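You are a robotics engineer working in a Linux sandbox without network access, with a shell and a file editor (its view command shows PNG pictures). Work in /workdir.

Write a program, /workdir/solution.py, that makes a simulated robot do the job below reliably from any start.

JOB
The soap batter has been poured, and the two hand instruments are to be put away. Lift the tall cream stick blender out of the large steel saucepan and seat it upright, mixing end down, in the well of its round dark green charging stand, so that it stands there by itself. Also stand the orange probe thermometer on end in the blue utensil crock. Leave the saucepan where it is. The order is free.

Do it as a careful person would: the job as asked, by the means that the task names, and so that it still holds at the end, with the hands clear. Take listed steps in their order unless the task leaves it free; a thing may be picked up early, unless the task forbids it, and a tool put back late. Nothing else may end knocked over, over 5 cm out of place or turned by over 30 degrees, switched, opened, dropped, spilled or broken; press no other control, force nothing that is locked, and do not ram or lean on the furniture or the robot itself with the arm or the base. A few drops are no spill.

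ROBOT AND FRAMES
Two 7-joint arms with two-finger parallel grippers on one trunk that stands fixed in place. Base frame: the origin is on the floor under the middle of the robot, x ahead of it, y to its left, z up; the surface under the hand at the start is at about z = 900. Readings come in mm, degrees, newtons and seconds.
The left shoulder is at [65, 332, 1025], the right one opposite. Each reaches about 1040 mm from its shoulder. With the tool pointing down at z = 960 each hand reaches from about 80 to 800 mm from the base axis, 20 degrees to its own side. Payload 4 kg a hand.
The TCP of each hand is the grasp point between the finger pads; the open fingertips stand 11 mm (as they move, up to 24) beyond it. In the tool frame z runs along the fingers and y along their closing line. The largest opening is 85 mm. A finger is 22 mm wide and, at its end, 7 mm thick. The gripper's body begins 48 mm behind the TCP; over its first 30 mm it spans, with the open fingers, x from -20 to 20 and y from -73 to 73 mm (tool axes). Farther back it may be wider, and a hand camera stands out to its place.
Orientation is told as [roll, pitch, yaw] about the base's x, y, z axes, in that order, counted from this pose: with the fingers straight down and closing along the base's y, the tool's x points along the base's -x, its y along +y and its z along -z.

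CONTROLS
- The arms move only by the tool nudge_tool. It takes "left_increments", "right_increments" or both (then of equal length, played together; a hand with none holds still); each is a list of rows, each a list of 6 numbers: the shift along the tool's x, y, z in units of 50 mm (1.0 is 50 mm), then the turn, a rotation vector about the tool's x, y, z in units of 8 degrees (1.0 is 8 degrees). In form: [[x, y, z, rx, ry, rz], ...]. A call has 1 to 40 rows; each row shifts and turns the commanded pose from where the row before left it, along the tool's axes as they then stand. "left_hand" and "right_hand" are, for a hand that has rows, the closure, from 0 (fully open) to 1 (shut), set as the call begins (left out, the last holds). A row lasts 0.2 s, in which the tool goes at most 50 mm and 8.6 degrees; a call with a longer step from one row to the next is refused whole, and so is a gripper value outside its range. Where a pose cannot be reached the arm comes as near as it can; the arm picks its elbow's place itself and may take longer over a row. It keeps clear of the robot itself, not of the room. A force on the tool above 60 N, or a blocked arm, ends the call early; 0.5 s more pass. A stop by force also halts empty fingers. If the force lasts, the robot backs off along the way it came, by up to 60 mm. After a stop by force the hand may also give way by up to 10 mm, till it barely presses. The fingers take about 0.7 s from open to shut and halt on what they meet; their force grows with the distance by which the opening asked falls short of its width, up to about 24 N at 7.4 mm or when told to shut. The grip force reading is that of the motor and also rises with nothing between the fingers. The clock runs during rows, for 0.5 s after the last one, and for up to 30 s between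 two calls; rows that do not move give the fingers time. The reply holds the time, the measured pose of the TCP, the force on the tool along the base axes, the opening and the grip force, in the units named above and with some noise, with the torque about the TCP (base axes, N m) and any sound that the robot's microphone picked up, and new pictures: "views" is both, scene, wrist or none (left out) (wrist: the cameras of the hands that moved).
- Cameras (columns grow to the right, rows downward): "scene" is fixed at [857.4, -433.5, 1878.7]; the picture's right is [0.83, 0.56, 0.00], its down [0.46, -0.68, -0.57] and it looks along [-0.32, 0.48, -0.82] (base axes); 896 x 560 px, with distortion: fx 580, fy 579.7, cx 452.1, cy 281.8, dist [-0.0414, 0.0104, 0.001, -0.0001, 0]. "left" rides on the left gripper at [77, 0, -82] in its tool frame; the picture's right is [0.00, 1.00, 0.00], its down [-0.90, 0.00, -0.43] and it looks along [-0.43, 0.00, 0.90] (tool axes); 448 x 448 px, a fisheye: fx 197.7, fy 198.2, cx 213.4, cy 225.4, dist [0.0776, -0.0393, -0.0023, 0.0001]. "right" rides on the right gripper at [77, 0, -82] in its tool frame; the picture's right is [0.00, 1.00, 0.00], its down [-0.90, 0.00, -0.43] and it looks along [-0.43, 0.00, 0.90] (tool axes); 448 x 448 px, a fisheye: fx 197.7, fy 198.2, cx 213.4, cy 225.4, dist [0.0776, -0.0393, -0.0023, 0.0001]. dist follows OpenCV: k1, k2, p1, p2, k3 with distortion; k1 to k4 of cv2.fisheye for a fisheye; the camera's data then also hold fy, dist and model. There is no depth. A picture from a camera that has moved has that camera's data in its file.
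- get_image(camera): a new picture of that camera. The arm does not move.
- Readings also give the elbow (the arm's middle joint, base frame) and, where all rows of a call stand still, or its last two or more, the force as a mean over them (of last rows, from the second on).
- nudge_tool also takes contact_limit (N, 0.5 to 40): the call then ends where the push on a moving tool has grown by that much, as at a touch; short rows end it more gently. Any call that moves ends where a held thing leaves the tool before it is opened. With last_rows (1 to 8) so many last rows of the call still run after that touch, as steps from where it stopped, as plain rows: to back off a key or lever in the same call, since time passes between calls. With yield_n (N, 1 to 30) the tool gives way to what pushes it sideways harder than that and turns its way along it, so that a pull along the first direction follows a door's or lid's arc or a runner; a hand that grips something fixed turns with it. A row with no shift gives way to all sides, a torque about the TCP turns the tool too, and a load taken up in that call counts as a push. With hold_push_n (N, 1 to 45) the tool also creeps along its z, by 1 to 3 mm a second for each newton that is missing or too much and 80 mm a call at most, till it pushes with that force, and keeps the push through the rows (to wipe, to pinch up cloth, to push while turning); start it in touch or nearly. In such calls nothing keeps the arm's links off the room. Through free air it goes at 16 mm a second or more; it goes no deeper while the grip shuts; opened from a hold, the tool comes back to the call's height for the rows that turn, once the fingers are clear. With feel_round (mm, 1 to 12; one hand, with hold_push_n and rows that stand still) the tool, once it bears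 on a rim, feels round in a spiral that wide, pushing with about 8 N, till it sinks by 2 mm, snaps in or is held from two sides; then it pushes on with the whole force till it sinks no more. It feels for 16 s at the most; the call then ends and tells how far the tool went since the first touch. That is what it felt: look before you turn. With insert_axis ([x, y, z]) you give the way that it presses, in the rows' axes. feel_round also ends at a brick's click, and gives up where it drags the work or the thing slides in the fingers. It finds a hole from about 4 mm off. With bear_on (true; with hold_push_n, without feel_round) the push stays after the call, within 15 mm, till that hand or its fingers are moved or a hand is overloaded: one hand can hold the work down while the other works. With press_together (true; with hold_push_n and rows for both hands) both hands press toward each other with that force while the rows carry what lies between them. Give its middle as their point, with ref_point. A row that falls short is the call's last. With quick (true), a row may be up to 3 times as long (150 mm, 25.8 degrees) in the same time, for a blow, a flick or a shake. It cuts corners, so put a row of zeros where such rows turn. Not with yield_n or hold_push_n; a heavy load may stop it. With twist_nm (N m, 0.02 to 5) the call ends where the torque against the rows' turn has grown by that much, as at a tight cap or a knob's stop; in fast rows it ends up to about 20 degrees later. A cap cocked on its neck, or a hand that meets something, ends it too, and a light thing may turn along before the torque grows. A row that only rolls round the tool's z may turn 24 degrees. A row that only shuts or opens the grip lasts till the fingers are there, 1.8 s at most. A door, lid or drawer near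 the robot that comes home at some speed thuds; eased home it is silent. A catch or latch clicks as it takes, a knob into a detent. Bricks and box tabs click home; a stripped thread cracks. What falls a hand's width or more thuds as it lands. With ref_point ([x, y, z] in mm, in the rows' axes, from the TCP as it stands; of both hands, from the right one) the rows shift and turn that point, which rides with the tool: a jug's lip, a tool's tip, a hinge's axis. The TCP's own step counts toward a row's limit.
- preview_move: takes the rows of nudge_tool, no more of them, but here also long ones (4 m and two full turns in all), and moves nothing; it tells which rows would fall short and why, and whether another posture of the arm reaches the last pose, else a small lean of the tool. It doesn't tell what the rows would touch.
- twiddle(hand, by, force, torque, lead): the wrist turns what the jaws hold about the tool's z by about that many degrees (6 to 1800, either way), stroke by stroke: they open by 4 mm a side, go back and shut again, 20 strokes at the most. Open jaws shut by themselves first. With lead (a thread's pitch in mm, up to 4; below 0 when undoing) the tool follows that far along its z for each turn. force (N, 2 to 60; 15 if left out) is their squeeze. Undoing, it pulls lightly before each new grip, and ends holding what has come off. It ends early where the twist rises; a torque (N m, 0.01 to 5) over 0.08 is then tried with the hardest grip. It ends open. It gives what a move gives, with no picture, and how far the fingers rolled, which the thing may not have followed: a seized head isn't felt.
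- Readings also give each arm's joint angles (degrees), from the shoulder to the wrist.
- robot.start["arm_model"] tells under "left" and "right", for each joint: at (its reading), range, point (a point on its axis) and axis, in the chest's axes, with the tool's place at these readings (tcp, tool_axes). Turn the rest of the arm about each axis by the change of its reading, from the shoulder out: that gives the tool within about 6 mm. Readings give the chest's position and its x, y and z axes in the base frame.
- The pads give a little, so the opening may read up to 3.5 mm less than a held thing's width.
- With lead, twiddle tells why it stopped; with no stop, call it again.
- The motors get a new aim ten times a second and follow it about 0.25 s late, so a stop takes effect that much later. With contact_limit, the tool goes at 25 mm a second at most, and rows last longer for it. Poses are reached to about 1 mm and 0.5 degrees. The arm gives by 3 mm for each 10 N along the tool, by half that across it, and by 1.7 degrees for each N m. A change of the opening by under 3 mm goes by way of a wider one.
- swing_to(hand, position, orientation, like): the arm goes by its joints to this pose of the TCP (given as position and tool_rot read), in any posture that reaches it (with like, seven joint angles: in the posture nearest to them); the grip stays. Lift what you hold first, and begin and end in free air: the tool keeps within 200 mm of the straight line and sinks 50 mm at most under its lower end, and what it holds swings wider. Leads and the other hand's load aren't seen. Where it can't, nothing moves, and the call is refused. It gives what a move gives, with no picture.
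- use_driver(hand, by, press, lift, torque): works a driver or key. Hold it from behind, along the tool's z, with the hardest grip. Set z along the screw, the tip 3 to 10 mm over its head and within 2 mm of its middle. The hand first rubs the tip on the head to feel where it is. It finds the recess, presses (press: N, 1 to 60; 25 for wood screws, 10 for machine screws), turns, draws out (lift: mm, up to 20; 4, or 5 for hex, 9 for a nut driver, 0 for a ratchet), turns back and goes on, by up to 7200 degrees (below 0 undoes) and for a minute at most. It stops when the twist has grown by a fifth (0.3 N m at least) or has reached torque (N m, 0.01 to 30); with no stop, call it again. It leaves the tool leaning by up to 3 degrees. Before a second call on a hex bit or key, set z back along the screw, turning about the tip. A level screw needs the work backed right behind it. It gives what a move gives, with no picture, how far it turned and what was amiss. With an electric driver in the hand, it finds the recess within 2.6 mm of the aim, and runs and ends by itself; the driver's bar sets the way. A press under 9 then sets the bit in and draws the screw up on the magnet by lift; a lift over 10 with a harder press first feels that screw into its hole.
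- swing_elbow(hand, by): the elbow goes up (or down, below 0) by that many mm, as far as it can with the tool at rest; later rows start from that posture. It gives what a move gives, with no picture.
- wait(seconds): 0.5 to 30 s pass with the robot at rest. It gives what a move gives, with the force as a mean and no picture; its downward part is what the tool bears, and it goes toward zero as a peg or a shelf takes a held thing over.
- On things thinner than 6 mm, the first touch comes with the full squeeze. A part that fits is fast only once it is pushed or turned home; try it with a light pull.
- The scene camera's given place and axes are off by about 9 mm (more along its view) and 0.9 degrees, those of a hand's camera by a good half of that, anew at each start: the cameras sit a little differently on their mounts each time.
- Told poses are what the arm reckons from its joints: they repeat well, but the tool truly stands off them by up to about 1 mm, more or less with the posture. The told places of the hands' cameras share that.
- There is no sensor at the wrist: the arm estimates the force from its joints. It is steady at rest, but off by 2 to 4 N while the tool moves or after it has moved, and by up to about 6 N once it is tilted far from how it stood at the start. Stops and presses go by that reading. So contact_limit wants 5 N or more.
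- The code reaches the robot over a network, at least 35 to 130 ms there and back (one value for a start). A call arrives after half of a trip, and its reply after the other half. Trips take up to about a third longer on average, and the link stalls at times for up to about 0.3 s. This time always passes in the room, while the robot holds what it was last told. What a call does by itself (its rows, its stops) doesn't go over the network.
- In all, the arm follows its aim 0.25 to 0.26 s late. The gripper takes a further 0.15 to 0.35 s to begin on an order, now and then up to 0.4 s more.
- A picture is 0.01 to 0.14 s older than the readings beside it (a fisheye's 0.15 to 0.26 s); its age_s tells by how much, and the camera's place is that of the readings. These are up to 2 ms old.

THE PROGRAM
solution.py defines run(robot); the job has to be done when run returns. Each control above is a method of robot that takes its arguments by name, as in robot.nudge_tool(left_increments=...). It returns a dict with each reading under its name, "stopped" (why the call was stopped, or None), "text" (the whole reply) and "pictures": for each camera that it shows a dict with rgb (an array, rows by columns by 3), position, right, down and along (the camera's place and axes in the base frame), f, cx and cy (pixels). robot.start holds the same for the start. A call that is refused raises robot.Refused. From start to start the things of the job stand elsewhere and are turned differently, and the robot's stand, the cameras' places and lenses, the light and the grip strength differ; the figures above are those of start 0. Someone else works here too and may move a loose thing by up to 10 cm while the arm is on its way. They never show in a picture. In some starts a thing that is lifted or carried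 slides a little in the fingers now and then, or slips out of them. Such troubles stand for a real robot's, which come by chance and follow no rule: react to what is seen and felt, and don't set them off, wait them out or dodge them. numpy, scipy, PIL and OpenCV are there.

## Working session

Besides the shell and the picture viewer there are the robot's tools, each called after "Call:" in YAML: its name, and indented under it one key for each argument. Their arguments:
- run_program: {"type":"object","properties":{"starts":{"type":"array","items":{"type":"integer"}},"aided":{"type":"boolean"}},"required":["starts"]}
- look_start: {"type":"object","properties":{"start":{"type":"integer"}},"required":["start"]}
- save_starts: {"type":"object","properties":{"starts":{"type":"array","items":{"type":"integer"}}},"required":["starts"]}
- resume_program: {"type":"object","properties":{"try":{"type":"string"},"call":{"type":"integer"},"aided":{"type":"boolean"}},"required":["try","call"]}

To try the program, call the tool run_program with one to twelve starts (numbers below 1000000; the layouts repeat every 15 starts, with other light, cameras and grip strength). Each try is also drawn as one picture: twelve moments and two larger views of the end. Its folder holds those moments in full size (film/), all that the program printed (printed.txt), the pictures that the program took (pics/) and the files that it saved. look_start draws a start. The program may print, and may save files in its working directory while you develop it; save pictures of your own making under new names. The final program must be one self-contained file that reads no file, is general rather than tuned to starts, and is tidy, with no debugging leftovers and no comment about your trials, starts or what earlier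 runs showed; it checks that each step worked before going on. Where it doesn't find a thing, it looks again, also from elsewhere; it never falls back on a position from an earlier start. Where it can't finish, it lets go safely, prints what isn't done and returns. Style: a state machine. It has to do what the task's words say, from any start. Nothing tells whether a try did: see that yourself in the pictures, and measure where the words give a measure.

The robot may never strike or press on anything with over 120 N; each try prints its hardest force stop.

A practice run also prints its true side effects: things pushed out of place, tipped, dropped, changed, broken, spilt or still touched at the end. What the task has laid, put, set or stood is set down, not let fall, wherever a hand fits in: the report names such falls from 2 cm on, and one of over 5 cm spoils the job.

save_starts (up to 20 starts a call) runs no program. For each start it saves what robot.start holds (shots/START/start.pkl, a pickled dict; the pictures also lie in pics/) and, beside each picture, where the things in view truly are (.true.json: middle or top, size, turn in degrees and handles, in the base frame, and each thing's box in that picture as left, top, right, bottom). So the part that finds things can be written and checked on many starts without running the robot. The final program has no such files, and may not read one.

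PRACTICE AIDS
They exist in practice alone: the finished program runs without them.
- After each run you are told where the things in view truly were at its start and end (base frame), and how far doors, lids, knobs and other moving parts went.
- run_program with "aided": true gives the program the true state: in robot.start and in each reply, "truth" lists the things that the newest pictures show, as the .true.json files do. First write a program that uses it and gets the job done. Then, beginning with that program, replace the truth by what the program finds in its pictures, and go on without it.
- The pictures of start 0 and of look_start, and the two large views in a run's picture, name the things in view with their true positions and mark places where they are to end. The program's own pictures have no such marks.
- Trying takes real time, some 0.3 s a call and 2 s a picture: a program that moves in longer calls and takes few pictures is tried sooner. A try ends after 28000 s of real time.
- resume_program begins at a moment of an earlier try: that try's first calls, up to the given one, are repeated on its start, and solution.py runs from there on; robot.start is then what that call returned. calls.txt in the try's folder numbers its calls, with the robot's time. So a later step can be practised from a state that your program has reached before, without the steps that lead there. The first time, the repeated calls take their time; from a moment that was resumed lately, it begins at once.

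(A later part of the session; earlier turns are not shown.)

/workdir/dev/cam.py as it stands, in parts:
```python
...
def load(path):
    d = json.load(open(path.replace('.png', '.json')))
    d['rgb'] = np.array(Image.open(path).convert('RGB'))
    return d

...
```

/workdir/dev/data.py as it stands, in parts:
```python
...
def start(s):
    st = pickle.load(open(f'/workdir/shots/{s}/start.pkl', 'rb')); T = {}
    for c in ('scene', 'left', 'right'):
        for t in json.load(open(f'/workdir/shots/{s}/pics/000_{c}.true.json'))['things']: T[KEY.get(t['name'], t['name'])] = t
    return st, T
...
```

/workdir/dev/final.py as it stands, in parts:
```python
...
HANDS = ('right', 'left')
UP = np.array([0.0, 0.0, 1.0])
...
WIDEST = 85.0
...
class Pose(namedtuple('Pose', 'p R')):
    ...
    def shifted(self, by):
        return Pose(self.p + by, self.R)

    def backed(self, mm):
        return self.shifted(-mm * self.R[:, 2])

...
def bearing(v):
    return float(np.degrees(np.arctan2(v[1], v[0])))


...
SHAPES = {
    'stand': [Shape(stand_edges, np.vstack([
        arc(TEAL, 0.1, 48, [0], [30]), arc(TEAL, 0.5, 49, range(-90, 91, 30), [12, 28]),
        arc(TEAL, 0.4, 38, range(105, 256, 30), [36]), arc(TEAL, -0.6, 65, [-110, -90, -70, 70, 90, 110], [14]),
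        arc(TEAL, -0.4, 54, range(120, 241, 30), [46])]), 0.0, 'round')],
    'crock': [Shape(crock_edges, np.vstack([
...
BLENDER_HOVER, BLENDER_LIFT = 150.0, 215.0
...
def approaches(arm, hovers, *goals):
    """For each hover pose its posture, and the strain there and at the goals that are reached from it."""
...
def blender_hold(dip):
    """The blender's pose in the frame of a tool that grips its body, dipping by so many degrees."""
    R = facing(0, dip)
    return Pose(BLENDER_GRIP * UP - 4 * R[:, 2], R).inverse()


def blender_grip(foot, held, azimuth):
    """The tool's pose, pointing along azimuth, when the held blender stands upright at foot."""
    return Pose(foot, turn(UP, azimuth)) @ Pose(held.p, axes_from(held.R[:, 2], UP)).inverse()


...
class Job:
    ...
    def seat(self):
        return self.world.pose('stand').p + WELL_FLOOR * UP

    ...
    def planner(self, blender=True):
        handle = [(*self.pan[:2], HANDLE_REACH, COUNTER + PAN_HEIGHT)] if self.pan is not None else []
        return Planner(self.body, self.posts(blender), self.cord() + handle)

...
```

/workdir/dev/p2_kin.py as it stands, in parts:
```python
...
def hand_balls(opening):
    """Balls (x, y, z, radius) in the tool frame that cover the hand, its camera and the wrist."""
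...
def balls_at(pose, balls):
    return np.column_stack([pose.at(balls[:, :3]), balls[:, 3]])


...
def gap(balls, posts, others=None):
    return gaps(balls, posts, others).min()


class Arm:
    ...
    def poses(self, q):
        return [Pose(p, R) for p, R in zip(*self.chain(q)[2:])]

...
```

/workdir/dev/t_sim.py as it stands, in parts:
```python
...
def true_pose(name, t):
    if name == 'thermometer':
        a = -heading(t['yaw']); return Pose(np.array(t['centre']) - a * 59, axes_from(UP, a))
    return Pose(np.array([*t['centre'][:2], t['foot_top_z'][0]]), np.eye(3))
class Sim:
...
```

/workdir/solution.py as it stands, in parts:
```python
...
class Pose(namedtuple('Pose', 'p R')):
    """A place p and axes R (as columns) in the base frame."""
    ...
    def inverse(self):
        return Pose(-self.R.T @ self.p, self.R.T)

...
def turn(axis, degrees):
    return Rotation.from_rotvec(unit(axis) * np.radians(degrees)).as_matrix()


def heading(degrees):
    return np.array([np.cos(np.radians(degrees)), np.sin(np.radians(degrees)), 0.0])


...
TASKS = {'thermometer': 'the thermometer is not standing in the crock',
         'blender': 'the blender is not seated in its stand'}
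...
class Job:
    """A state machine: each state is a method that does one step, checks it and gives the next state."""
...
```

View /tmp/m.png

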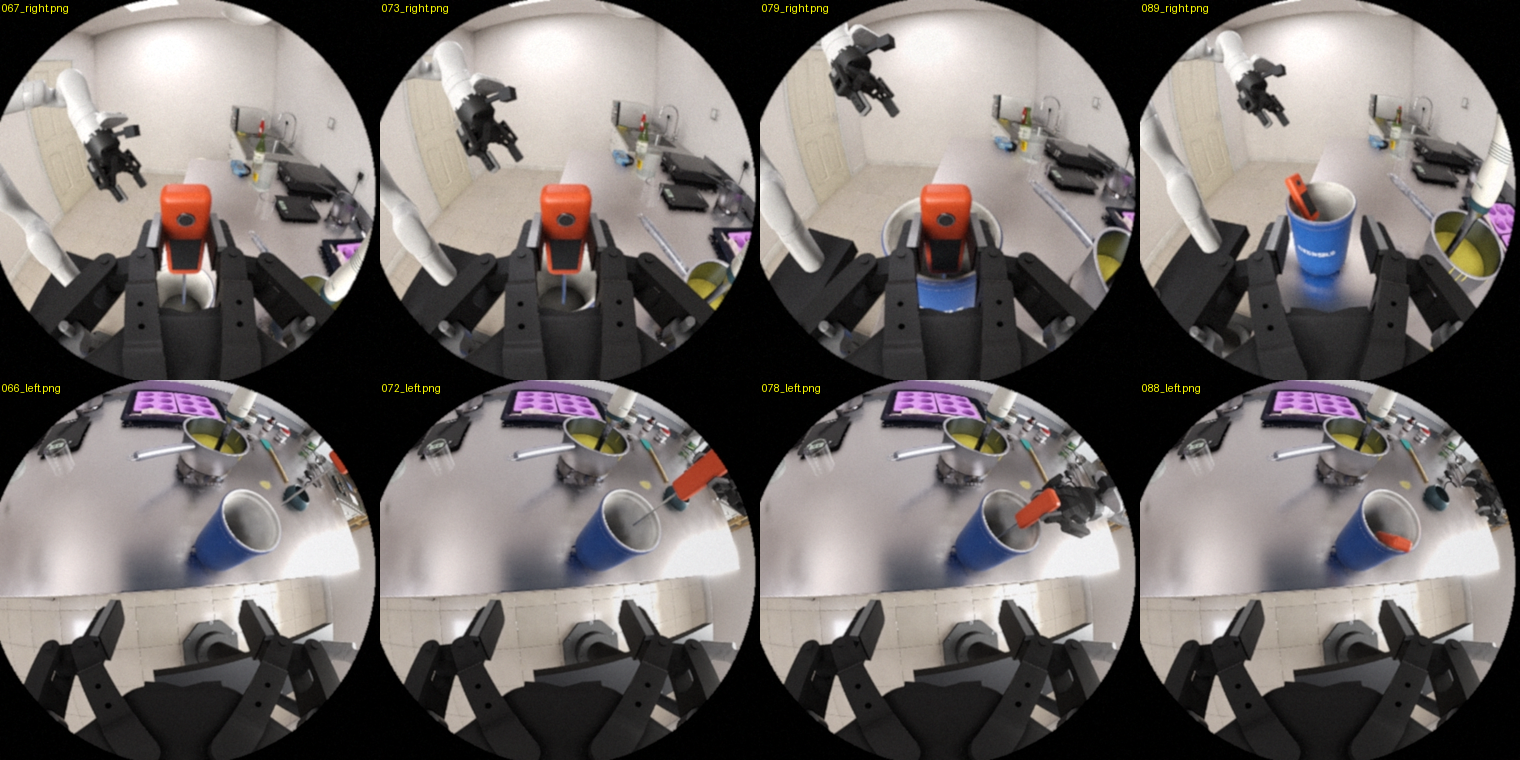

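View /tmp/m2.png

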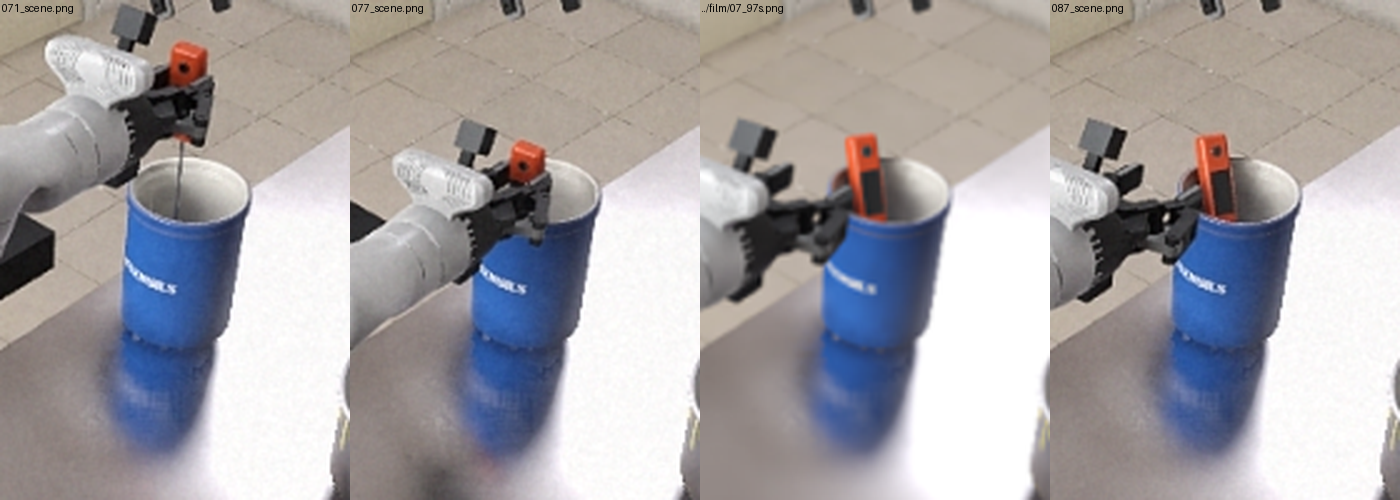

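```bash
cd /workdir/runs; for r in $(ls | cut -c1-3 | sort -u); do d=$(ls -d ${r}_* | head -1); n=$(ls -d ${r}_* | wc -l); echo "$r n=$n $(grep -n -i -E 'CROCK_LEAN =|lean.*(range\(0, 360|product)|range\(0, 360' $d/solution.py | head -2 | cut -c1-150 | tr '\n' ' ')"; done; ls 014_start108 021_start23; cat ../dev/p6_debug.py ../dev/build.sh ../dev/ed.py
```

```text
002 n=1 
003 n=1 
005 n=2 379:               for lean in (15, 26) for azimuth in range(0, 360, 20)] 398:    for hand, side, lean in itertools.product(HANDS, (-1, 1), range(-20, 41, 10)): 
006 n=6 393:               for lean in (LEAN[0], -LEAN[0]) for azimuth in range(0, 360, 20)] 412:    for hand, side, lean in itertools.product(HANDS, (-1, 1), range(-20, 41, 10)): 
007 n=2 369:    radial = np.array([heading(a) for a in range(0, 360, 12)]) 407:    display, key = np.array([22.8, 11.1]), np.array([heading(a) for a in range(0, 360, 45)]) 
008 n=3 369:    radial = np.array([heading(a) for a in range(0, 360, 12)]) 407:    display, key = np.array([22.8, 11.1]), np.array([heading(a) for a in range(0, 360, 45)]) 
009 n=1 369:    radial = np.array([heading(a) for a in range(0, 360, 12)]) 407:    display, key = np.array([22.8, 11.1]), np.array([heading(a) for a in range(0, 360, 45)]) 
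010 n=1 369:    radial = np.array([heading(a) for a in range(0, 360, 12)]) 407:    display, key = np.array([22.8, 11.1]), np.array([heading(a) for a in range(0, 360, 45)]) 
011 n=1 369:    radial = np.array([heading(a) for a in range(0, 360, 12)]) 407:    display, key = np.array([22.8, 11.1]), np.array([heading(a) for a in range(0, 360, 45)]) 
012 n=6 369:    radial = np.array([heading(a) for a in range(0, 360, 12)]) 407:    display, key = np.array([22.8, 11.1]), np.array([heading(a) for a in range(0, 360, 45)]) 
013 n=8 370:    radial = np.array([heading(a) for a in range(0, 360, 12)]) 408:    display, key = np.array([22.8, 11.1]), np.array([heading(a) for a in range(0, 360, 45)]) 
014 n=12 370:    radial = np.array([heading(a) for a in range(0, 360, 12)]) 410:    display, key = np.array([22.8, 11.1]), np.array([heading(a) for a in range(0, 360, 45)]) 
015 n=1 370:    radial = np.array([heading(a) for a in range(0, 360, 12)]) 410:    display, key = np.array([22.8, 11.1]), np.array([heading(a) for a in range(0, 360, 45)]) 
016 n=1 370:    radial = np.array([heading(a) for a in range(0, 360, 12)]) 410:    display, key = np.array([22.8, 11.1]), np.array([heading(a) for a in range(0, 360, 45)]) 
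017 n=12 371:    radial = np.array([heading(a) for a in range(0, 360, 12)]) 411:    display, key = np.array([22.8, 11.1]), np.array([heading(a) for a in range(0, 360, 45)]) 
018 n=12 371:    radial = np.array([heading(a) for a in range(0, 360, 12)]) 411:    display, key = np.array([22.8, 11.1]), np.array([heading(a) for a in range(0, 360, 45)]) 
019 n=12 371:    radial = np.array([heading(a) for a in range(0, 360, 12)]) 411:    display, key = np.array([22.8, 11.1]), np.array([heading(a) for a in range(0, 360, 45)]) 
020 n=10 371:    radial = np.array([heading(a) for a in range(0, 360, 12)]) 411:    display, key = np.array([22.8, 11.1]), np.array([heading(a) for a in range(0, 360, 45)]) 
021 n=10 371:    radial = np.array([heading(a) for a in range(0, 360, 12)]) 411:    display, key = np.array([22.8, 11.1]), np.array([heading(a) for a in range(0, 360, 45)]) 
022 n=1 371:    radial = np.array([heading(a) for a in range(0, 360, 12)]) 411:    display, key = np.array([22.8, 11.1]), np.array([heading(a) for a in range(0, 360, 45)]) 
023 n=1 371:    radial = np.array([heading(a) for a in range(0, 360, 12)]) 411:    display, key = np.array([22.8, 11.1]), np.array([heading(a) for a in range(0, 360, 45)]) 
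024 n=12 371:    radial = np.array([heading(a) for a in range(0, 360, 12)]) 411:    display, key = np.array([22.8, 11.1]), np.array([heading(a) for a in range(0, 360, 45)]) 
014_start108:
calls.txt
film
film.png
log.pkl
pics
printed.txt
solution.py
trace.txt

021_start23:
calls.txt
film
film.png
log.pkl
pics
printed.txt
solution.py
trace.txt


np.set_printoptions(precision=1, suppress=True, linewidth=200)
import pickle
LOG, EVENTS, REPLIES = [], [], {}
KEYS = {'cordless stick blender': 'blender', "blender's charging stand": 'stand', 'probe thermometer': 'thermometer', 'utensil crock': 'crock'}
def NOTE(*a): open('trace.txt', 'a').write(' '.join(map(str, a)) + '\n')
def WRAP(cls, name, before=None, after=None):
    inner = getattr(cls, name)
    def outer(self, *a, **k):
        if before: before(self, *a, **k)
        r = inner(self, *a, **k)
        if after: after(self, r, *a, **k)
        return r
    outer.__name__ = name; setattr(cls, name, outer)
def CHI(w, thing, s):
    miss, _, spread = w.compare(thing, s); return miss @ np.linalg.solve(spread, miss)
WRAP(World, 'fuse', lambda w, t, s: EVENTS.append('%s:%s %.2f/%.0f' % (t[:2], s.camera[0], s.quality, CHI(w, t, s))))
WRAP(World, 'restart', lambda w, t, s: EVENTS.append('R!%s%d' % (t[:2], [x is s.shape for x in SHAPES[t]].index(True))))
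def SEEN(job, shown):
    replies = dict(REPLIES)
    w = job.world; T = {KEYS.get(t['name']): t for r in replies.values() for t in r.get('truth', [])}; o = []
    for n in SHAPES:
        if n not in w.poses: continue
        p = w.pose(n); c = p.at(dict(stand=[0, 0, 20], crock=[0, 0, 80], blender=[0, 0, 180.5], thermometer=[59, 0, 0])[n])
        o.append('%s%s%s' % (n[:2], 'E' if n in T else '', np.round(c - (T[n]['centre'] if n in T else 0)).astype(int)))
    NOTE('      look %.0f' % job.body.now['time'], *o, '|', *EVENTS); EVENTS.clear()
    LOG.append(dict(now={k: v for k, v in job.body.now.items() if k not in ('pictures', 'truth', 'text')}, pics={c: {k: v for k, v in r['pictures'][c].items() if k != 'rgb'} for c, r in replies.items()}, truth=T,
                    poses={k: (v.p, v.R) for k, v in w.poses.items()}, holders=dict(w.holders), cov=w.covariance.copy(), shapes={t: [x is s for x in SHAPES[t]].index(True) for t, s in w.shapes.items()}))
    pickle.dump(LOG, open('log.pkl', 'wb'))
WRAP(Job, 'look', after=SEEN)
WRAP(Body, 'touch_down', after=lambda b, r, hand, goal, *a: NOTE('      touch', r, b.pose(hand).p - goal.p))
for NAME in [n for n in vars(Job) if n.endswith(('_thermometer', '_blender')) or n in ('take_stock', 'look_around', 'look_closer', 'recover', 'watch_anew', 'put_back', 'release')]:
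    WRAP(Job, NAME, lambda job, n=NAME: NOTE('%.0f %s' % (job.body.now['time'], n), job.plan.hand if job.plan else '', job.plan.style if job.plan and job.task == 'thermometer' else ''))
class SPY:
    def __init__(s, robot): s.robot = robot
    def __getattr__(s, name): return getattr(s.robot, name)
    def get_image(s, camera): REPLIES[camera] = s.robot.get_image(camera=camera); return REPLIES[camera]
    def swing_to(s, **k):
        try: return s.robot.swing_to(**k)
        except s.robot.Refused as e: NOTE('      REFUSED', np.array(k['like']), str(e)[:80]); raise
def run(robot): Job(SPY(robot)).run()
cd /workdir/dev; cat p1_geom.py p2_kin.py p3_vision.py p4_body.py p5_job.py > final.py; python3 -m pyflakes final.py 2>/dev/null || python3 -m py_compile final.py
if [ "$1" = final ]; then cp final.py ../solution.py; else cat final.py p6_debug.py > ../solution.py; fi
def sub(f, a, b, n=1):
    s = open(f).read(); assert s.count(a) >= 1, (f, a); open(f, 'w').write(s.replace(a, b) if n == 0 else s.replace(a, b, n))
def between(f, a, b, new):
    s = open(f).read(); i = s.index(a); j = s.index(b, i) if b else len(s); open(f, 'w').write(s[:i] + new + s[j:])
```

```bash
cd /workdir/dev; cat > x_lean.py <<'E'

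# experiment: release lean against a sideways error
_release = thermometer_release
def run(robot):
    global CROCK_LEAN, thermometer_release
    CROCK_LEAN = LEANS[int(round(abs(robot.start['pictures']['scene']['position'][0]) * 10)) % len(LEANS)]
    def thermometer_release(crock, held, thickness, azimuth, lean):
        pose = _release(crock, held, thickness, azimuth, lean)
        pivot = Pose((pose @ held).p, np.eye(3))
        return Pose(pivot.p, turn(heading(azimuth), 3)) @ pivot.inverse() @ pose
    del TASKS['blender']
    job = Job(robot); job.run(); print('lean', CROCK_LEAN, job.plan.style)
LEANS = (3, 9, 13)
E
cat final_v2.py x_lean.py > ../solution.py; python3 - <<'E'
import glob, json
for d in sorted(glob.glob('/workdir/runs/*_start*/pics/000_scene.json')):
    j=json.load(open(d)); s=int(d.split('_start')[1].split('/')[0])
    if d.split('/')[3][:3] in ('014','017','018'): print(s, s%15, (3,9,13)[int(round(abs(j['position'][0])*10))%3], end=' | ')
E
```

```text
101 11 9 | 102 12 13 | 103 13 3 | 104 14 13 | 105 0 9 | 106 1 13 | 107 2 13 | 108 3 9 | 109 4 13 | 110 5 13 | 111 6 13 | 112 7 3 | 110 5 13 | 113 8 3 | 114 9 9 | 115 10 9 | 116 11 3 | 117 12 13 | 118 13 9 | 119 14 13 | 120 0 9 | 121 1 9 | 122 2 9 | 123 3 13 | 124 4 9 | 125 5 3 | 126 6 3 | 127 7 3 | 128 8 3 | 129 9 3 | 130 10 9 | 131 11 3 | 132 12 3 | 133 13 13 | 134 14 9 | 135 0 3 | 
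```

Call:
run_program:
  starts: [125,126,128,101,105,108,114,102,104,106,107]

```text
start 125: the program ran to its end; ended at 73 s after 56 calls; force stops 0; side effects: none; picture: runs/025_start125/film.png
truly, at the start (base frame, mm): cordless stick blender middle [825.0, 265.0, 1085.0], turned -90.0 degrees; blender's charging stand middle [675.0, -107.0, 920.0], turned -90.0 degrees; probe thermometer middle [713.0, -316.0, 909.0], turned -112.0 degrees; utensil crock middle [513.0, 208.0, 980.0], turned -107.0 degrees; saucepan of soap batter middle [835.0, 335.0, 963.0], turned -90.0 degrees
truly, at the end (base frame, mm): cordless stick blender middle [825.0, 265.0, 1085.0], turned -90.0 degrees; blender's charging stand middle [675.0, -107.0, 920.0], turned -90.0 degrees; probe thermometer middle [536.0, 209.0, 1003.0], turned -74.0 degrees; utensil crock middle [513.0, 208.0, 980.0], turned -107.0 degrees; saucepan of soap batter middle [835.0, 335.0, 963.0], turned -90.0 degrees; thermometer's on/off key middle [543.0, 173.0, 1084.0], slid to -0.0 (shut 0.0, open 2.0); blender's run key middle [825.0, 265.0, 1265.0], slid to -0.0 (shut 0.0, open 2.0); lab beaker middle [750.0, 710.0, 947.0], turned -90.0 degrees
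truly, parts that move: blender's run key slides from 0 (shut) to 2 (open) mm: -0 at the start, -0 to -0 on the way, -0 at the end; thermometer's on/off key slides from 0 (shut) to 2 (open) mm: -0 at the start, -0 to -0 on the way, -0 at the end
lean 3 (0, 3)

start 126: the program ran to its end; ended at 71 s after 56 calls; force stops 0; side effects: none; picture: runs/025_start126/film.png
truly, at the start (base frame, mm): cordless stick blender middle [707.0, 360.0, 1085.0], turned -19.0 degrees; blender's charging stand middle [625.0, -107.0, 920.0], turned -90.0 degrees; probe thermometer middle [483.0, -160.0, 909.0], turned -85.0 degrees; utensil crock middle [633.0, 72.0, 980.0], turned 22.0 degrees; saucepan of soap batter middle [644.0, 393.0, 963.0], turned -19.0 degrees; thermometer's on/off key middle [491.0, -248.0, 917.0], slid to -0.0 (shut 0.0, open 2.0); blender's run key middle [707.0, 360.0, 1265.0], slid to -0.0 (shut 0.0, open 2.0)
truly, at the end (base frame, mm): cordless stick blender middle [707.0, 360.0, 1085.0], turned -19.0 degrees; blender's charging stand middle [625.0, -107.0, 920.0], turned -90.0 degrees; probe thermometer middle [644.0, 67.0, 1001.0], turned -93.0 degrees; utensil crock middle [633.0, 72.0, 980.0], turned 22.0 degrees; saucepan of soap batter middle [644.0, 393.0, 963.0], turned -19.0 degrees; thermometer's on/off key middle [641.0, 27.0, 1081.0], slid to -0.0 (shut 0.0, open 2.0); blender's run key middle [707.0, 360.0, 1265.0], slid to -0.0 (shut 0.0, open 2.0); blender's charging stand cord middle [686.0, -208.0, 938.0]; spatula with a wooden handle middle [835.0, -85.0, 906.0], turned -178.0 degrees
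truly, parts that move: thermometer's on/off key slides from 0 (shut) to 2 (open) mm: -0 at the start, -0 to -0 on the way, -0 at the end; blender's run key slides from 0 (shut) to 2 (open) mm: -0 at the start, -0 to -0 on the way, -0 at the end
lean 3 (340, 3)

start 128: the program ran to its end; ended at 105 s after 77 calls; force stops 0; side effects: none; picture: runs/025_start128/film.png
truly, at the start (base frame, mm): cordless stick blender middle [848.0, 286.0, 1085.0], turned 17.0 degrees; blender's charging stand middle [725.0, -157.0, 920.0], turned -90.0 degrees; probe thermometer middle [463.0, -299.0, 909.0], turned 81.0 degrees; utensil crock middle [552.0, -79.0, 980.0], turned 19.0 degrees; saucepan of soap batter middle [777.0, 275.0, 963.0], turned 17.0 degrees; thermometer's on/off key middle [477.0, -211.0, 917.0], slid to -0.0 (shut 0.0, open 2.0)
truly, at the end (base frame, mm): cordless stick blender middle [848.0, 286.0, 1085.0], turned 17.0 degrees; blender's charging stand middle [725.0, -157.0, 920.0], turned -90.0 degrees; probe thermometer middle [560.0, -65.0, 1001.0], turned -11.0 degrees; utensil crock middle [552.0, -79.0, 980.0], turned 19.0 degrees; saucepan of soap batter middle [777.0, 275.0, 963.0], turned 17.0 degrees; thermometer's on/off key middle [598.0, -75.0, 1082.0], slid to -0.0 (shut 0.0, open 2.0); blender's charging stand cord middle [786.0, -258.0, 938.0]; blender's charging stand plug middle [879.0, -310.0, 921.0], turned -90.0 degrees
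truly, parts that move: thermometer's on/off key slides from 0 (shut) to 2 (open) mm: -0 at the start, -0 to -0 on the way, -0 at the end
grip_thermometer: the thermometer is not seen where it lay
lean 3 (80, 3)

start 101: the program ran to its end; ended at 91 s after 61 calls; force stops 0; side effects: none; picture: runs/025_start101/film.png
truly, at the start (base frame, mm): cordless stick blender middle [753.0, 386.0, 1085.0], turned 3.0 degrees; blender's charging stand middle [675.0, -107.0, 920.0], turned -90.0 degrees; probe thermometer middle [493.0, -219.0, 909.0], turned -129.0 degrees; utensil crock middle [753.0, 41.0, 980.0], turned -92.0 degrees; saucepan of soap batter middle [682.0, 393.0, 963.0], turned 3.0 degrees; thermometer's on/off key middle [437.0, -287.0, 917.0], slid to -0.0 (shut 0.0, open 2.0)
truly, at the end (base frame, mm): cordless stick blender middle [753.0, 386.0, 1085.0], turned 3.0 degrees; blender's charging stand middle [675.0, -107.0, 920.0], turned -90.0 degrees; probe thermometer middle [744.0, 41.0, 1000.0], turned -124.0 degrees; utensil crock middle [753.0, 41.0, 980.0], turned -92.0 degrees; saucepan of soap batter middle [682.0, 393.0, 963.0], turned 3.0 degrees; blender's charging stand cord middle [736.0, -208.0, 938.0]; blender's run key middle [753.0, 386.0, 1265.0], slid to -0.0 (shut 0.0, open 2.0); blender's charging stand plug middle [829.0, -260.0, 921.0], turned -90.0 degrees; spatula with a wooden handle middle [885.0, -85.0, 906.0], turned -178.0 degrees; teaspoon middle [950.0, 20.0, 907.0], turned -10.0 degrees
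truly, parts that move: thermometer's on/off key slides from 0 (shut) to 2 (open) mm: -0 at the start, -0 to -0 on the way, -0 at the end; blender's run key slides from 0 (shut) to 2 (open) mm: -0 at the start, -0 to -0 on the way, -0 at the end
lean 9 (40, -9)

start 105: the program ran to its end; ended at 79 s after 57 calls; force stops 0; side effects: none; picture: runs/025_start105/film.png
truly, at the start (base frame, mm): cordless stick blender middle [812.0, 372.0, 1085.0], turned -7.0 degrees; blender's charging stand middle [675.0, -57.0, 920.0], turned -90.0 degrees; probe thermometer middle [486.0, -283.0, 909.0], turned -2.0 degrees; utensil crock middle [461.0, 102.0, 980.0], turned 175.0 degrees; saucepan of soap batter middle [743.0, 391.0, 963.0], turned -7.0 degrees; thermometer's on/off key middle [575.0, -286.0, 917.0], slid to -0.0 (shut 0.0, open 2.0)
truly, at the end (base frame, mm): cordless stick blender middle [812.0, 372.0, 1085.0], turned -7.0 degrees; blender's charging stand middle [675.0, -57.0, 920.0], turned -90.0 degrees; probe thermometer middle [457.0, 95.0, 1000.0], turned -64.0 degrees; utensil crock middle [461.0, 102.0, 980.0], turned 175.0 degrees; saucepan of soap batter middle [743.0, 391.0, 963.0], turned -7.0 degrees; blender's charging stand cord middle [736.0, -158.0, 938.0]; blender's charging stand plug middle [829.0, -210.0, 921.0], turned -90.0 degrees
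truly, parts that move: thermometer's on/off key slides from 0 (shut) to 2 (open) mm: -0 at the start, -0 to -0 on the way, -0 at the end
lean 9 (100, -9)

start 108: the program ran to its end; ended at 79 s after 58 calls; force stops 0; side effects: none; picture: runs/025_start108/film.png
truly, at the start (base frame, mm): cordless stick blender middle [693.0, 325.0, 1085.0], turned -74.0 degrees; blender's charging stand middle [675.0, -107.0, 920.0], turned -90.0 degrees; probe thermometer middle [423.0, -175.0, 909.0], turned -65.0 degrees; utensil crock middle [640.0, 39.0, 980.0], turned -73.0 degrees; saucepan of soap batter middle [684.0, 396.0, 963.0], turned -74.0 degrees; thermometer's on/off key middle [461.0, -255.0, 917.0], slid to -0.0 (shut 0.0, open 2.0)
truly, at the end (base frame, mm): cordless stick blender middle [693.0, 325.0, 1085.0], turned -74.0 degrees; blender's charging stand middle [675.0, -107.0, 920.0], turned -90.0 degrees; probe thermometer middle [648.0, 45.0, 1001.0], turned -22.0 degrees; utensil crock middle [640.0, 39.0, 980.0], turned -73.0 degrees; saucepan of soap batter middle [684.0, 396.0, 963.0], turned -74.0 degrees; thermometer's on/off key middle [685.0, 29.0, 1080.0], slid to -0.0 (shut 0.0, open 2.0); blender's run key middle [693.0, 325.0, 1265.0], slid to -0.0 (shut 0.0, open 2.0); blender's charging stand cord middle [736.0, -208.0, 938.0]; spatula with a wooden handle middle [885.0, -85.0, 906.0], turned -178.0 degrees
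truly, parts that move: thermometer's on/off key slides from 0 (shut) to 2 (open) mm: -0 at the start, -0 to -0 on the way, -0 at the end; blender's run key slides from 0 (shut) to 2 (open) mm: -0 at the start, -0 to -0 on the way, -0 at the end
lean 9 (0, 9)

start 114: the program ran to its end; ended at 70 s after 56 calls; force stops 0; side effects: none; picture: runs/025_start114/film.png
truly, at the start (base frame, mm): cordless stick blender middle [798.0, 253.0, 1085.0], turned -90.0 degrees; blender's charging stand middle [725.0, -107.0, 920.0], turned -90.0 degrees; probe thermometer middle [679.0, -360.0, 909.0], turned 160.0 degrees; utensil crock middle [515.0, 279.0, 980.0], turned -1.0 degrees; saucepan of soap batter middle [809.0, 324.0, 963.0], turned -90.0 degrees
truly, at the end (base frame, mm): cordless stick blender middle [798.0, 253.0, 1085.0], turned -90.0 degrees; blender's charging stand middle [725.0, -107.0, 920.0], turned -90.0 degrees; probe thermometer middle [511.0, 314.0, 1015.0], turned 61.0 degrees; utensil crock middle [515.0, 279.0, 980.0], turned -1.0 degrees; saucepan of soap batter middle [809.0, 324.0, 963.0], turned -90.0 degrees; thermometer's on/off key middle [520.0, 320.0, 1103.0], slid to -0.0 (shut 0.0, open 2.0); blender's run key middle [798.0, 253.0, 1265.0], slid to -0.0 (shut 0.0, open 2.0)
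truly, parts that move: blender's run key slides from 0 (shut) to 2 (open) mm: -0 at the start, -0 to -0 on the way, -0 at the end; thermometer's on/off key slides from 0 (shut) to 2 (open) mm: -0 at the start, -0 to -0 on the way, -0 at the end
lean 9 (100, 9)

start 102: the program ran to its end; ended at 109 s after 77 calls; force stops 0; side effects: none; picture: runs/025_start102/film.png
truly, at the start (base frame, mm): cordless stick blender middle [840.0, 206.0, 1085.0], turned 23.0 degrees; blender's charging stand middle [725.0, -257.0, 920.0], turned -90.0 degrees; probe thermometer middle [524.0, -253.0, 909.0], turned -175.0 degrees; utensil crock middle [478.0, -142.0, 980.0], turned -169.0 degrees; saucepan of soap batter middle [771.0, 187.0, 963.0], turned 23.0 degrees
truly, at the end (base frame, mm): cordless stick blender middle [840.0, 206.0, 1085.0], turned 23.0 degrees; blender's charging stand middle [725.0, -257.0, 920.0], turned -90.0 degrees; probe thermometer middle [474.0, -136.0, 1000.0], turned 70.0 degrees; utensil crock middle [478.0, -142.0, 980.0], turned -169.0 degrees; saucepan of soap batter middle [771.0, 187.0, 963.0], turned 23.0 degrees; thermometer's on/off key middle [489.0, -98.0, 1079.0], slid to -0.0 (shut 0.0, open 2.0); blender's charging stand cord middle [786.0, -358.0, 938.0]
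truly, parts that move: blender's run key slides from 0 (shut) to 2 (open) mm: -0 at the start, -0 to -0 on the way, -0 at the end; thermometer's on/off key slides from 0 (shut) to 2 (open) mm: -0 at the start, -0 to -0 on the way, -0 at the end
grip_thermometer: the thermometer is not seen where it lay
lean 13 (80, 13)

start 104: the program ran to its end; ended at 75 s after 55 calls; force stops 0; side effects: none; picture: runs/025_start104/film.png
truly, at the start (base frame, mm): cordless stick blender middle [825.0, 265.0, 1085.0], turned -90.0 degrees; blender's charging stand middle [675.0, -107.0, 920.0], turned -90.0 degrees; probe thermometer middle [477.0, -344.0, 909.0], turned 149.0 degrees; utensil crock middle [605.0, 248.0, 980.0], turned 112.0 degrees; saucepan of soap batter middle [835.0, 335.0, 963.0], turned -90.0 degrees; thermometer's on/off key middle [401.0, -299.0, 917.0], slid to -0.0 (shut 0.0, open 2.0)
truly, at the end (base frame, mm): cordless stick blender middle [825.0, 265.0, 1085.0], turned -90.0 degrees; blender's charging stand middle [675.0, -107.0, 920.0], turned -90.0 degrees; probe thermometer middle [599.0, 246.0, 1000.0], turned -128.0 degrees; utensil crock middle [605.0, 248.0, 980.0], turned 112.0 degrees; saucepan of soap batter middle [835.0, 335.0, 963.0], turned -90.0 degrees; blender's run key middle [825.0, 265.0, 1265.0], slid to -0.0 (shut 0.0, open 2.0); lab beaker middle [750.0, 710.0, 947.0], turned -90.0 degrees
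truly, parts that move: thermometer's on/off key slides from 0 (shut) to 2 (open) mm: -0 at the start, -0 to -0 on the way, -0 at the end; blender's run key slides from 0 (shut) to 2 (open) mm: -0 at the start, -0 to -0 on the way, -0 at the end
lean 13 (40, -13)

start 106: the program ran to its end; ended at 77 s after 56 calls; force stops 0; side effects: none; picture: runs/025_start106/film.png
truly, at the start (base frame, mm): cordless stick blender middle [800.0, 285.0, 1085.0], turned -51.0 degrees; blender's charging stand middle [775.0, -107.0, 920.0], turned -90.0 degrees; probe thermometer middle [633.0, -284.0, 909.0], turned -40.0 degrees; utensil crock middle [549.0, -7.0, 980.0], turned -127.0 degrees; saucepan of soap batter middle [764.0, 346.0, 963.0], turned -51.0 degrees
truly, at the end (base frame, mm): cordless stick blender middle [800.0, 285.0, 1085.0], turned -51.0 degrees; blender's charging stand middle [775.0, -107.0, 920.0], turned -90.0 degrees; probe thermometer middle [553.0, -1.0, 1000.0], turned 7.0 degrees; utensil crock middle [549.0, -7.0, 980.0], turned -127.0 degrees; saucepan of soap batter middle [764.0, 346.0, 963.0], turned -51.0 degrees; thermometer's on/off key middle [593.0, 3.0, 1079.0], slid to -0.0 (shut 0.0, open 2.0); blender's run key middle [800.0, 285.0, 1265.0], slid to -0.0 (shut 0.0, open 2.0); blender's charging stand cord middle [836.0, -208.0, 938.0]
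truly, parts that move: blender's run key slides from 0 (shut) to 2 (open) mm: -0 at the start, -0 to -0 on the way, -0 at the end; thermometer's on/off key slides from 0 (shut) to 2 (open) mm: -0 at the start, -0 to -0 on the way, -0 at the end
lean 13 (20, 13)

start 107: the program ran to its end; ended at 75 s after 56 calls; force stops 0; side effects: none; picture: runs/025_start107/film.png
truly, at the start (base frame, mm): cordless stick blender middle [728.0, 321.0, 1085.0], turned 21.0 degrees; blender's charging stand middle [675.0, -157.0, 920.0], turned -90.0 degrees; probe thermometer middle [471.0, -434.0, 909.0], turned 108.0 degrees; utensil crock middle [694.0, -7.0, 980.0], turned -172.0 degrees; saucepan of soap batter middle [658.0, 305.0, 963.0], turned 21.0 degrees; thermometer's on/off key middle [444.0, -349.0, 917.0], slid to -0.0 (shut 0.0, open 2.0)
truly, at the end (base frame, mm): cordless stick blender middle [728.0, 321.0, 1085.0], turned 21.0 degrees; blender's charging stand middle [675.0, -157.0, 920.0], turned -90.0 degrees; probe thermometer middle [698.0, 0.0, 1000.0], turned 10.0 degrees; utensil crock middle [694.0, -7.0, 980.0], turned -172.0 degrees; saucepan of soap batter middle [658.0, 305.0, 963.0], turned 21.0 degrees; thermometer's on/off key middle [738.0, 6.0, 1080.0], slid to -0.0 (shut 0.0, open 2.0); blender's run key middle [728.0, 321.0, 1265.0], slid to -0.0 (shut 0.0, open 2.0); blender's charging stand cord middle [736.0, -258.0, 938.0]; spatula with a wooden handle middle [885.0, -135.0, 906.0], turned -178.0 degrees; blender's charging stand plug middle [829.0, -310.0, 921.0], turned -90.0 degrees; teaspoon middle [950.0, -30.0, 907.0], turned -10.0 degrees
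truly, parts that move: thermometer's on/off key slides from 0 (shut) to 2 (open) mm: -0 at the start, -0 to -0 on the way, -0 at the end; blender's run key slides from 0 (shut) to 2 (open) mm: -0 at the start, -0 to -0 on the way, -0 at the end
lean 13 (20, 13)
```

```bash
cd /workdir/dev; sh build.sh final; cat p2_kin.py; cat > /tmp/q.py <<'E'
import sys; sys.argv=['x']
exec(open('t_sim.py').read())
st, T = data.start(8); P = {n: true_pose(n, T[n]) for n in SHAPES}
P['crock'] = Pose(np.array([620,-78,900.]), np.eye(3))
sim = Sim(st); job = Job(sim); w = job.world; w.poses.update(P); job.pan = P['blender'].p; job.done.add('thermometer')
pl = job.planner(blender=False); print(pl.posts)
for hand in HANDS:
  arm = job.body.arms[hand]
  for name, foot in (('seat', job.seat()), ('take', P['blender'].p)):
    for dip in (4, 14):
        az = [bearing(foot - arm.shoulder) + off for off in range(-60, 61, 15)]
        grips = [blender_grip(foot, blender_hold(dip), a) for a in az]
        hovers = [g.backed(BLENDER_HOVER).shifted(60*UP) for g in grips]
        print(hand, name, dip, approaches(arm, hovers, grips, [g.shifted(BLENDER_LIFT*UP) for g in grips])[1], np.array([gap(balls_at(g, hand_balls(WIDEST)), pl.posts) for g in grips]), np.array([gap(balls_at(g.backed(110), hand_balls(WIDEST)), pl.posts) for g in grips]))
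E
python3 - < /tmp/q.py
```

```text
# ---------------------------------------------------------------- arms and the room they need

def hand_balls(opening):
    """Balls (x, y, z, radius) in the tool frame that cover the hand, its camera and the wrist."""
    tip = np.interp(opening, [0, 32, 55, 85], [24, 22.5, 19.5, 11])
    balls = [(0, 0, -z, 41) for z in (115, 160, 205, 250)]
    balls += [(0, 0, -310, 56), (80, 0, -97, 24), (-42, 0, -100, 25), (0, 0, -68, 26)]
    for side in (-1, 1):
        balls += [(0, 20 * side, -68, 21), (60, 25 * side, -155, 25)]
        for x in (-6, 6):
            balls += [(x, side * (opening / 2 + 5), tip - z, 5) for z in (5, 25)]
            balls += [(x, side * ((1 - t) * (opening / 2 + 22) + t * 60), (1 - t) * (tip - 43) - t * 76, 9)
                      for t in (0, 0.5, 1)]
    return np.array(balls, float)


def balls_at(pose, balls):
    return np.column_stack([pose.at(balls[:, :3]), balls[:, 3]])


def gaps(balls, posts, others=None):
    """For each set of balls, its least distance from upright posts (x, y, radius, top) and from other balls."""
    least = np.full(balls.shape[:-1], np.inf)
    for x, y, radius, top in posts:
        out = np.hypot(balls[..., 0] - x, balls[..., 1] - y) - radius
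        over = balls[..., 2] - top
        apart = np.hypot(np.maximum(out, 0), np.maximum(over, 0)) + np.minimum(np.maximum(out, over), 0)
        least = np.minimum(least, apart)
    if others is not None:
        apart = cdist(balls[..., :3].reshape(-1, 3), others[:, :3]) - others[:, 3]
        least = np.minimum(least, apart.min(1).reshape(least.shape))
    return (least - balls[..., 3]).min(-1)


def gap(balls, posts, others=None):
    return gaps(balls, posts, others).min()


class Arm:
    """The kinematics of one arm. Postures are rows of seven joint angles in degrees."""

    def __init__(self, model, chest):
        self.zero = np.array(model['at'])
        self.low, self.high = np.array(model['range']).T
        self.points = chest.at(model['point'])
        self.axes = unit(np.array(model['axis']) @ chest.R.T)
        tool = np.array(model['tool_axes'])
        self.tool = chest @ Pose(np.array(model['tcp']), axes_from(tool[2], tool[0]))
        self.shoulder = self.points[1]

    def chain(self, q):
        """For each posture: the joints' points and axes, and the tool's place and axes."""
        R, shift = np.tile(np.eye(3), (len(q), 1, 1)), np.zeros((len(q), 3))
        points, axes = [], []
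        for point, axis, angle in zip(self.points, self.axes, np.radians(q - self.zero).T):
            points.append(R @ point + shift)
            axes.append(R @ axis)
            R = R @ Rotation.from_rotvec(np.outer(angle, axis)).as_matrix()
            shift = points[-1] - R @ point
        return np.stack(points, 1), np.stack(axes, 1), R @ self.tool.p + shift, R @ self.tool.R

    def poses(self, q):
        return [Pose(p, R) for p, R in zip(*self.chain(q)[2:])]

    def balls(self, q, carried):
        """For each posture: the balls of the arm's links and those that ride with the tool."""
        points, _, p, R = self.chain(q)
        links = [points[:, a] + (points[:, b] - points[:, a]) * t
                 for a, b in ((1, 3), (3, 5)) for t in (0.25, 0.5, 0.75, 1)]
        centres = np.concatenate([np.stack(links, 1), p[:, None] + carried[:, :3] @ R.transpose(0, 2, 1)], 1)
        radii = np.concatenate([np.full(len(links), 55.0), carried[:, 3]])
        return np.concatenate([centres, np.tile(radii, (len(q), 1))[..., None]], -1)

    def solve(self, goals, q, rounds, easy=0.0):
        """Leads each posture to its goal; easy draws the elbow into the arm's upright plane."""
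        places, turns = np.array([g.p for g in goals]), np.array([g.R for g in goals])
        q = np.array(q, float)
        for i in range(rounds):
            points, axes, p, R = self.chain(q)
            error = np.hstack([(places - p) / 300, Rotation.from_matrix(turns @ R.transpose(0, 2, 1)).as_rotvec()])
            J = np.concatenate([np.cross(axes, p[:, None] - points) / 300, axes], -1)
            pull = np.zeros_like(q)
            if i < rounds - 4:
                pull[:, 2] = -easy * np.radians(q[:, 2])
                pull += 2 * easy * np.radians(np.clip(q, self.low + 20, self.high - 20) - q)
            rest = error - np.einsum('nij,ni->nj', J, pull)
            weights = np.linalg.solve(J.transpose(0, 2, 1) @ J + 2e-3 * np.eye(6), rest[..., None])
            step = np.degrees((J @ weights)[..., 0] + pull)
            step /= np.maximum(np.abs(step).max(1, keepdims=True) / 25, 1)
            q = np.clip(q + step, self.low, self.high)
        return q, np.linalg.norm(error, axis=1) < 0.01

    def strain(self, q):
        """A cost that grows near the joints' ends and with an elbow or forearm that is turned out."""
        room = np.minimum(q - self.low, self.high - q)
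        cost = (np.maximum(22 - room, 0) ** 2).sum(-1) / 100 + (q[..., 2] / 50) ** 2 + (q[..., 4] / 110) ** 2
        cost += np.exp(-(q[..., 5] / 25) ** 2) * (q[..., 4] / 40) ** 2
        return np.where(room.min(-1) < 4, np.inf, cost)

    def postures(self, goals):
        """For each goal the easiest posture that reaches it, and its strain (infinite if there is none)."""
        wrists = [(0, 70, -110), (0, 70, 0), (0, 70, 110), (0, -30, 0), (50, -50, -50), (-50, -50, 50)]
        seeds = []
        for goal in goals:
            swing = bearing(goal.backed(310).p - self.shoulder) * np.sign(self.axes[0, 2])
            seeds += [(swing, 20, 0, 80, *wrist) for wrist in wrists]
        q, reached = self.solve([goal for goal in goals for _ in wrists], seeds, 30, easy=0.3)
        cost = np.where(reached, self.strain(q), np.inf).reshape(len(goals), -1)
        return q.reshape(len(goals), -1, 7)[np.arange(len(goals)), cost.argmin(1)], cost.min(1)

    def follow(self, q, poses):
        """The postures in which the arm would follow the poses from q, as far as it can."""
        track = [np.asarray(q, float)]
        for pose in poses[1:]:
            q, reached = self.solve([pose], track[-1:], 4)
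            if not reached[0] or np.abs(q[0] - track[-1]).max() > 25:
                break
            track.append(q[0])
        return np.array(track)
[(np.float64(848.0), np.float64(286.0), 135.0, 1028.0), (np.float64(725.0), np.float64(-157.0), 56.0, 940.0), (np.float64(620.0), np.float64(-78.0), 77.0, 1126.5)]
right seat 4 [1.9 2.  1.8 2.8 0.8 2.6 1.7 2.  1.9] [-31.1 -31.1 -31.1 -22.9   4.7  16.   16.   17.   20.1] [-13.7 -14.4   4.7  23.7  23.7  29.   49.2  73.3  96.6]
right seat 14 [2.2 1.5 2.1 5.6 0.3 5.1 2.  1.5 3.4] [-12.1 -12.1 -12.1 -11.9   8.4  20.7  18.5  18.4  20.2] [ 16.5  16.3  25.1  43.8  43.8  46.   60.5  80.9 102.1]
right take 4 [inf inf inf inf inf inf inf inf inf] [60.4 60.4 60.4 60.4 47.2  5.1 15.6 60.4 60.4] [98.6 98.6 98.6 98.6 29.3 -4.9 -4.9 65.7 98.6]
right take 14 [inf inf inf inf inf inf inf inf inf] [79.4 79.4 79.4 79.4 79.4 54.1 60.6 79.4 79.4] [130.  130.  130.  130.   85.2  68.1  68.1 108.9 130. ]
left seat 4 [inf inf 2.  4.5 0.  5.3 2.1 inf inf] [ 16.   -8.8 -31.1 -31.1 -31.1 -31.1 -31.1  -7.4  16. ] [ 25.1  23.7  18.4  -6.7 -16.8  -5.7  19.1  23.7  25.2]
left seat 14 [inf inf 1.8 5.7 0.1 6.  1.9 inf inf] [ 21.6  -3.7 -12.1 -12.1 -12.1 -12.1 -12.1  -2.5  22.3] [43.8 43.8 35.1 19.1 15.6 19.5 36.3 43.8 43.8]
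left take 4 [inf 2.  1.9 3.9 0.  4.4 1.9 2.  inf] [60.4 60.4 60.4 60.4 60.4 60.4 60.4 34.8  2.8] [98.6 98.6 98.6 98.6 98.6 98.6 98.6 12.3 -4.9]
left take 14 [inf inf 2.  5.3 0.1 5.7 2.  inf inf] [79.4 79.4 79.4 79.4 79.4 79.4 79.4 73.5 52.7] [130.  130.  130.  130.  130.  130.  130.   75.9  66.8]
```

```bash
cd /workdir/dev; grep -n -i "BLENDER_GRIP\|blender_hold" p*.py | grep -v prev | grep -v aided; grep -n -A22 "def blender_shape\|def blender_" p3_vision.py | head -50
```

```text
p1_geom.py:25:BLENDER_HEIGHT, BLENDER_GRIP, BLENDER_WIDTH = 361.0, 243.0, 46.0
p4_body.py:241:def blender_hold(dip):
p4_body.py:244:    return Pose(BLENDER_GRIP * UP - 4 * R[:, 2], R).inverse()
p4_body.py:247:def blender_grip(foot, held, azimuth):
p4_body.py:308:        grips = [blender_grip(foot, held, azimuth) for azimuth in azimuths]
p4_body.py:321:            seats = self.before_upright(hand, seat, blender_hold(dip))
p4_body.py:325:                          for plan in self.before_upright(hand, blender, blender_hold(dip))]
p5_job.py:341:        grip, seated = blender_grip(foot, *taking.style), blender_grip(self.seat(), *seating.style)
p5_job.py:360:            grip = blender_grip(self.world.pose('blender').p, *self.plan.style)
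p5_job.py:378:            slide = body.pose(hand).p[2] - self.world.pose('blender').p[2] - BLENDER_GRIP
p5_job.py:394:        body.carry(hand, [blender_grip(foot, *plan.style) for plan in plans], self.posts())
p5_job.py:406:            seated = blender_grip(self.seat(), self.world.poses['blender'], azimuth)
135:def blender_edges(eye):
136-    """The borders of the cap and of the collar, which may take on the batter's colour."""
137-    crown = [ring(eye, 358.5, 21, (-1, 0), (1, 1), TEAL)] if unit(eye - 360 * UP)[2] > 0.5 else []
138-    return crown + [ring(eye, 344.5, 22.2, (1, 0), (0, -1), TEAL), flanks(eye, (347, 22.6), (353, 22.3), 3, TEAL),
139-                    ring(eye, 199.5, 22, (1, 0), (0, 1), DARK), ring(eye, 185.5, 22.2, (1, 0), (0, -1), TEAL)[::2],
140-                    flanks(eye, (190, 23), (196, 23), 3, TEAL)]
141-
142-
143-def case_edges(eye, width, height, face_up):
144-    """The outline of the thermometer's case, a box with rounded edges, and the borders of its display and key."""
145-    rounding = 5.5
146-    core = np.array([CASE_LENGTH, width, height]) / 2 - rounding
147-    display, key = np.array([22.8, 11.1]), np.array([heading(a) for a in range(0, 360, 45)])
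148-    outline, face = [], [edge_rows([-30.2, 0, 9] + 4.3 * key, np.cross(UP, key), key, DARK)]
149-    for axis, side in itertools.product((0, 1), (-1, 1)):
150-        along, out = np.eye(3)[axis], side * np.eye(3)[1 - axis]
151-        spread = np.outer(np.linspace(-0.85, 0.85, (8, 4)[axis]), along)
152-        face.append(edge_rows([11.7, 0, 9] + out * display[1 - axis] + spread * display[axis], along, out, DARK))
153-        for corner in ((out + UP) * core, (out - UP) * core):
154-            normal = unit(np.cross(along, eye - corner))
155-            normal *= np.sign(normal @ corner)
156-            if (normal * corner >= 0).all():
157-                outline.append(edge_rows(corner + spread * core + rounding * normal, along, normal, ORANGE))
```

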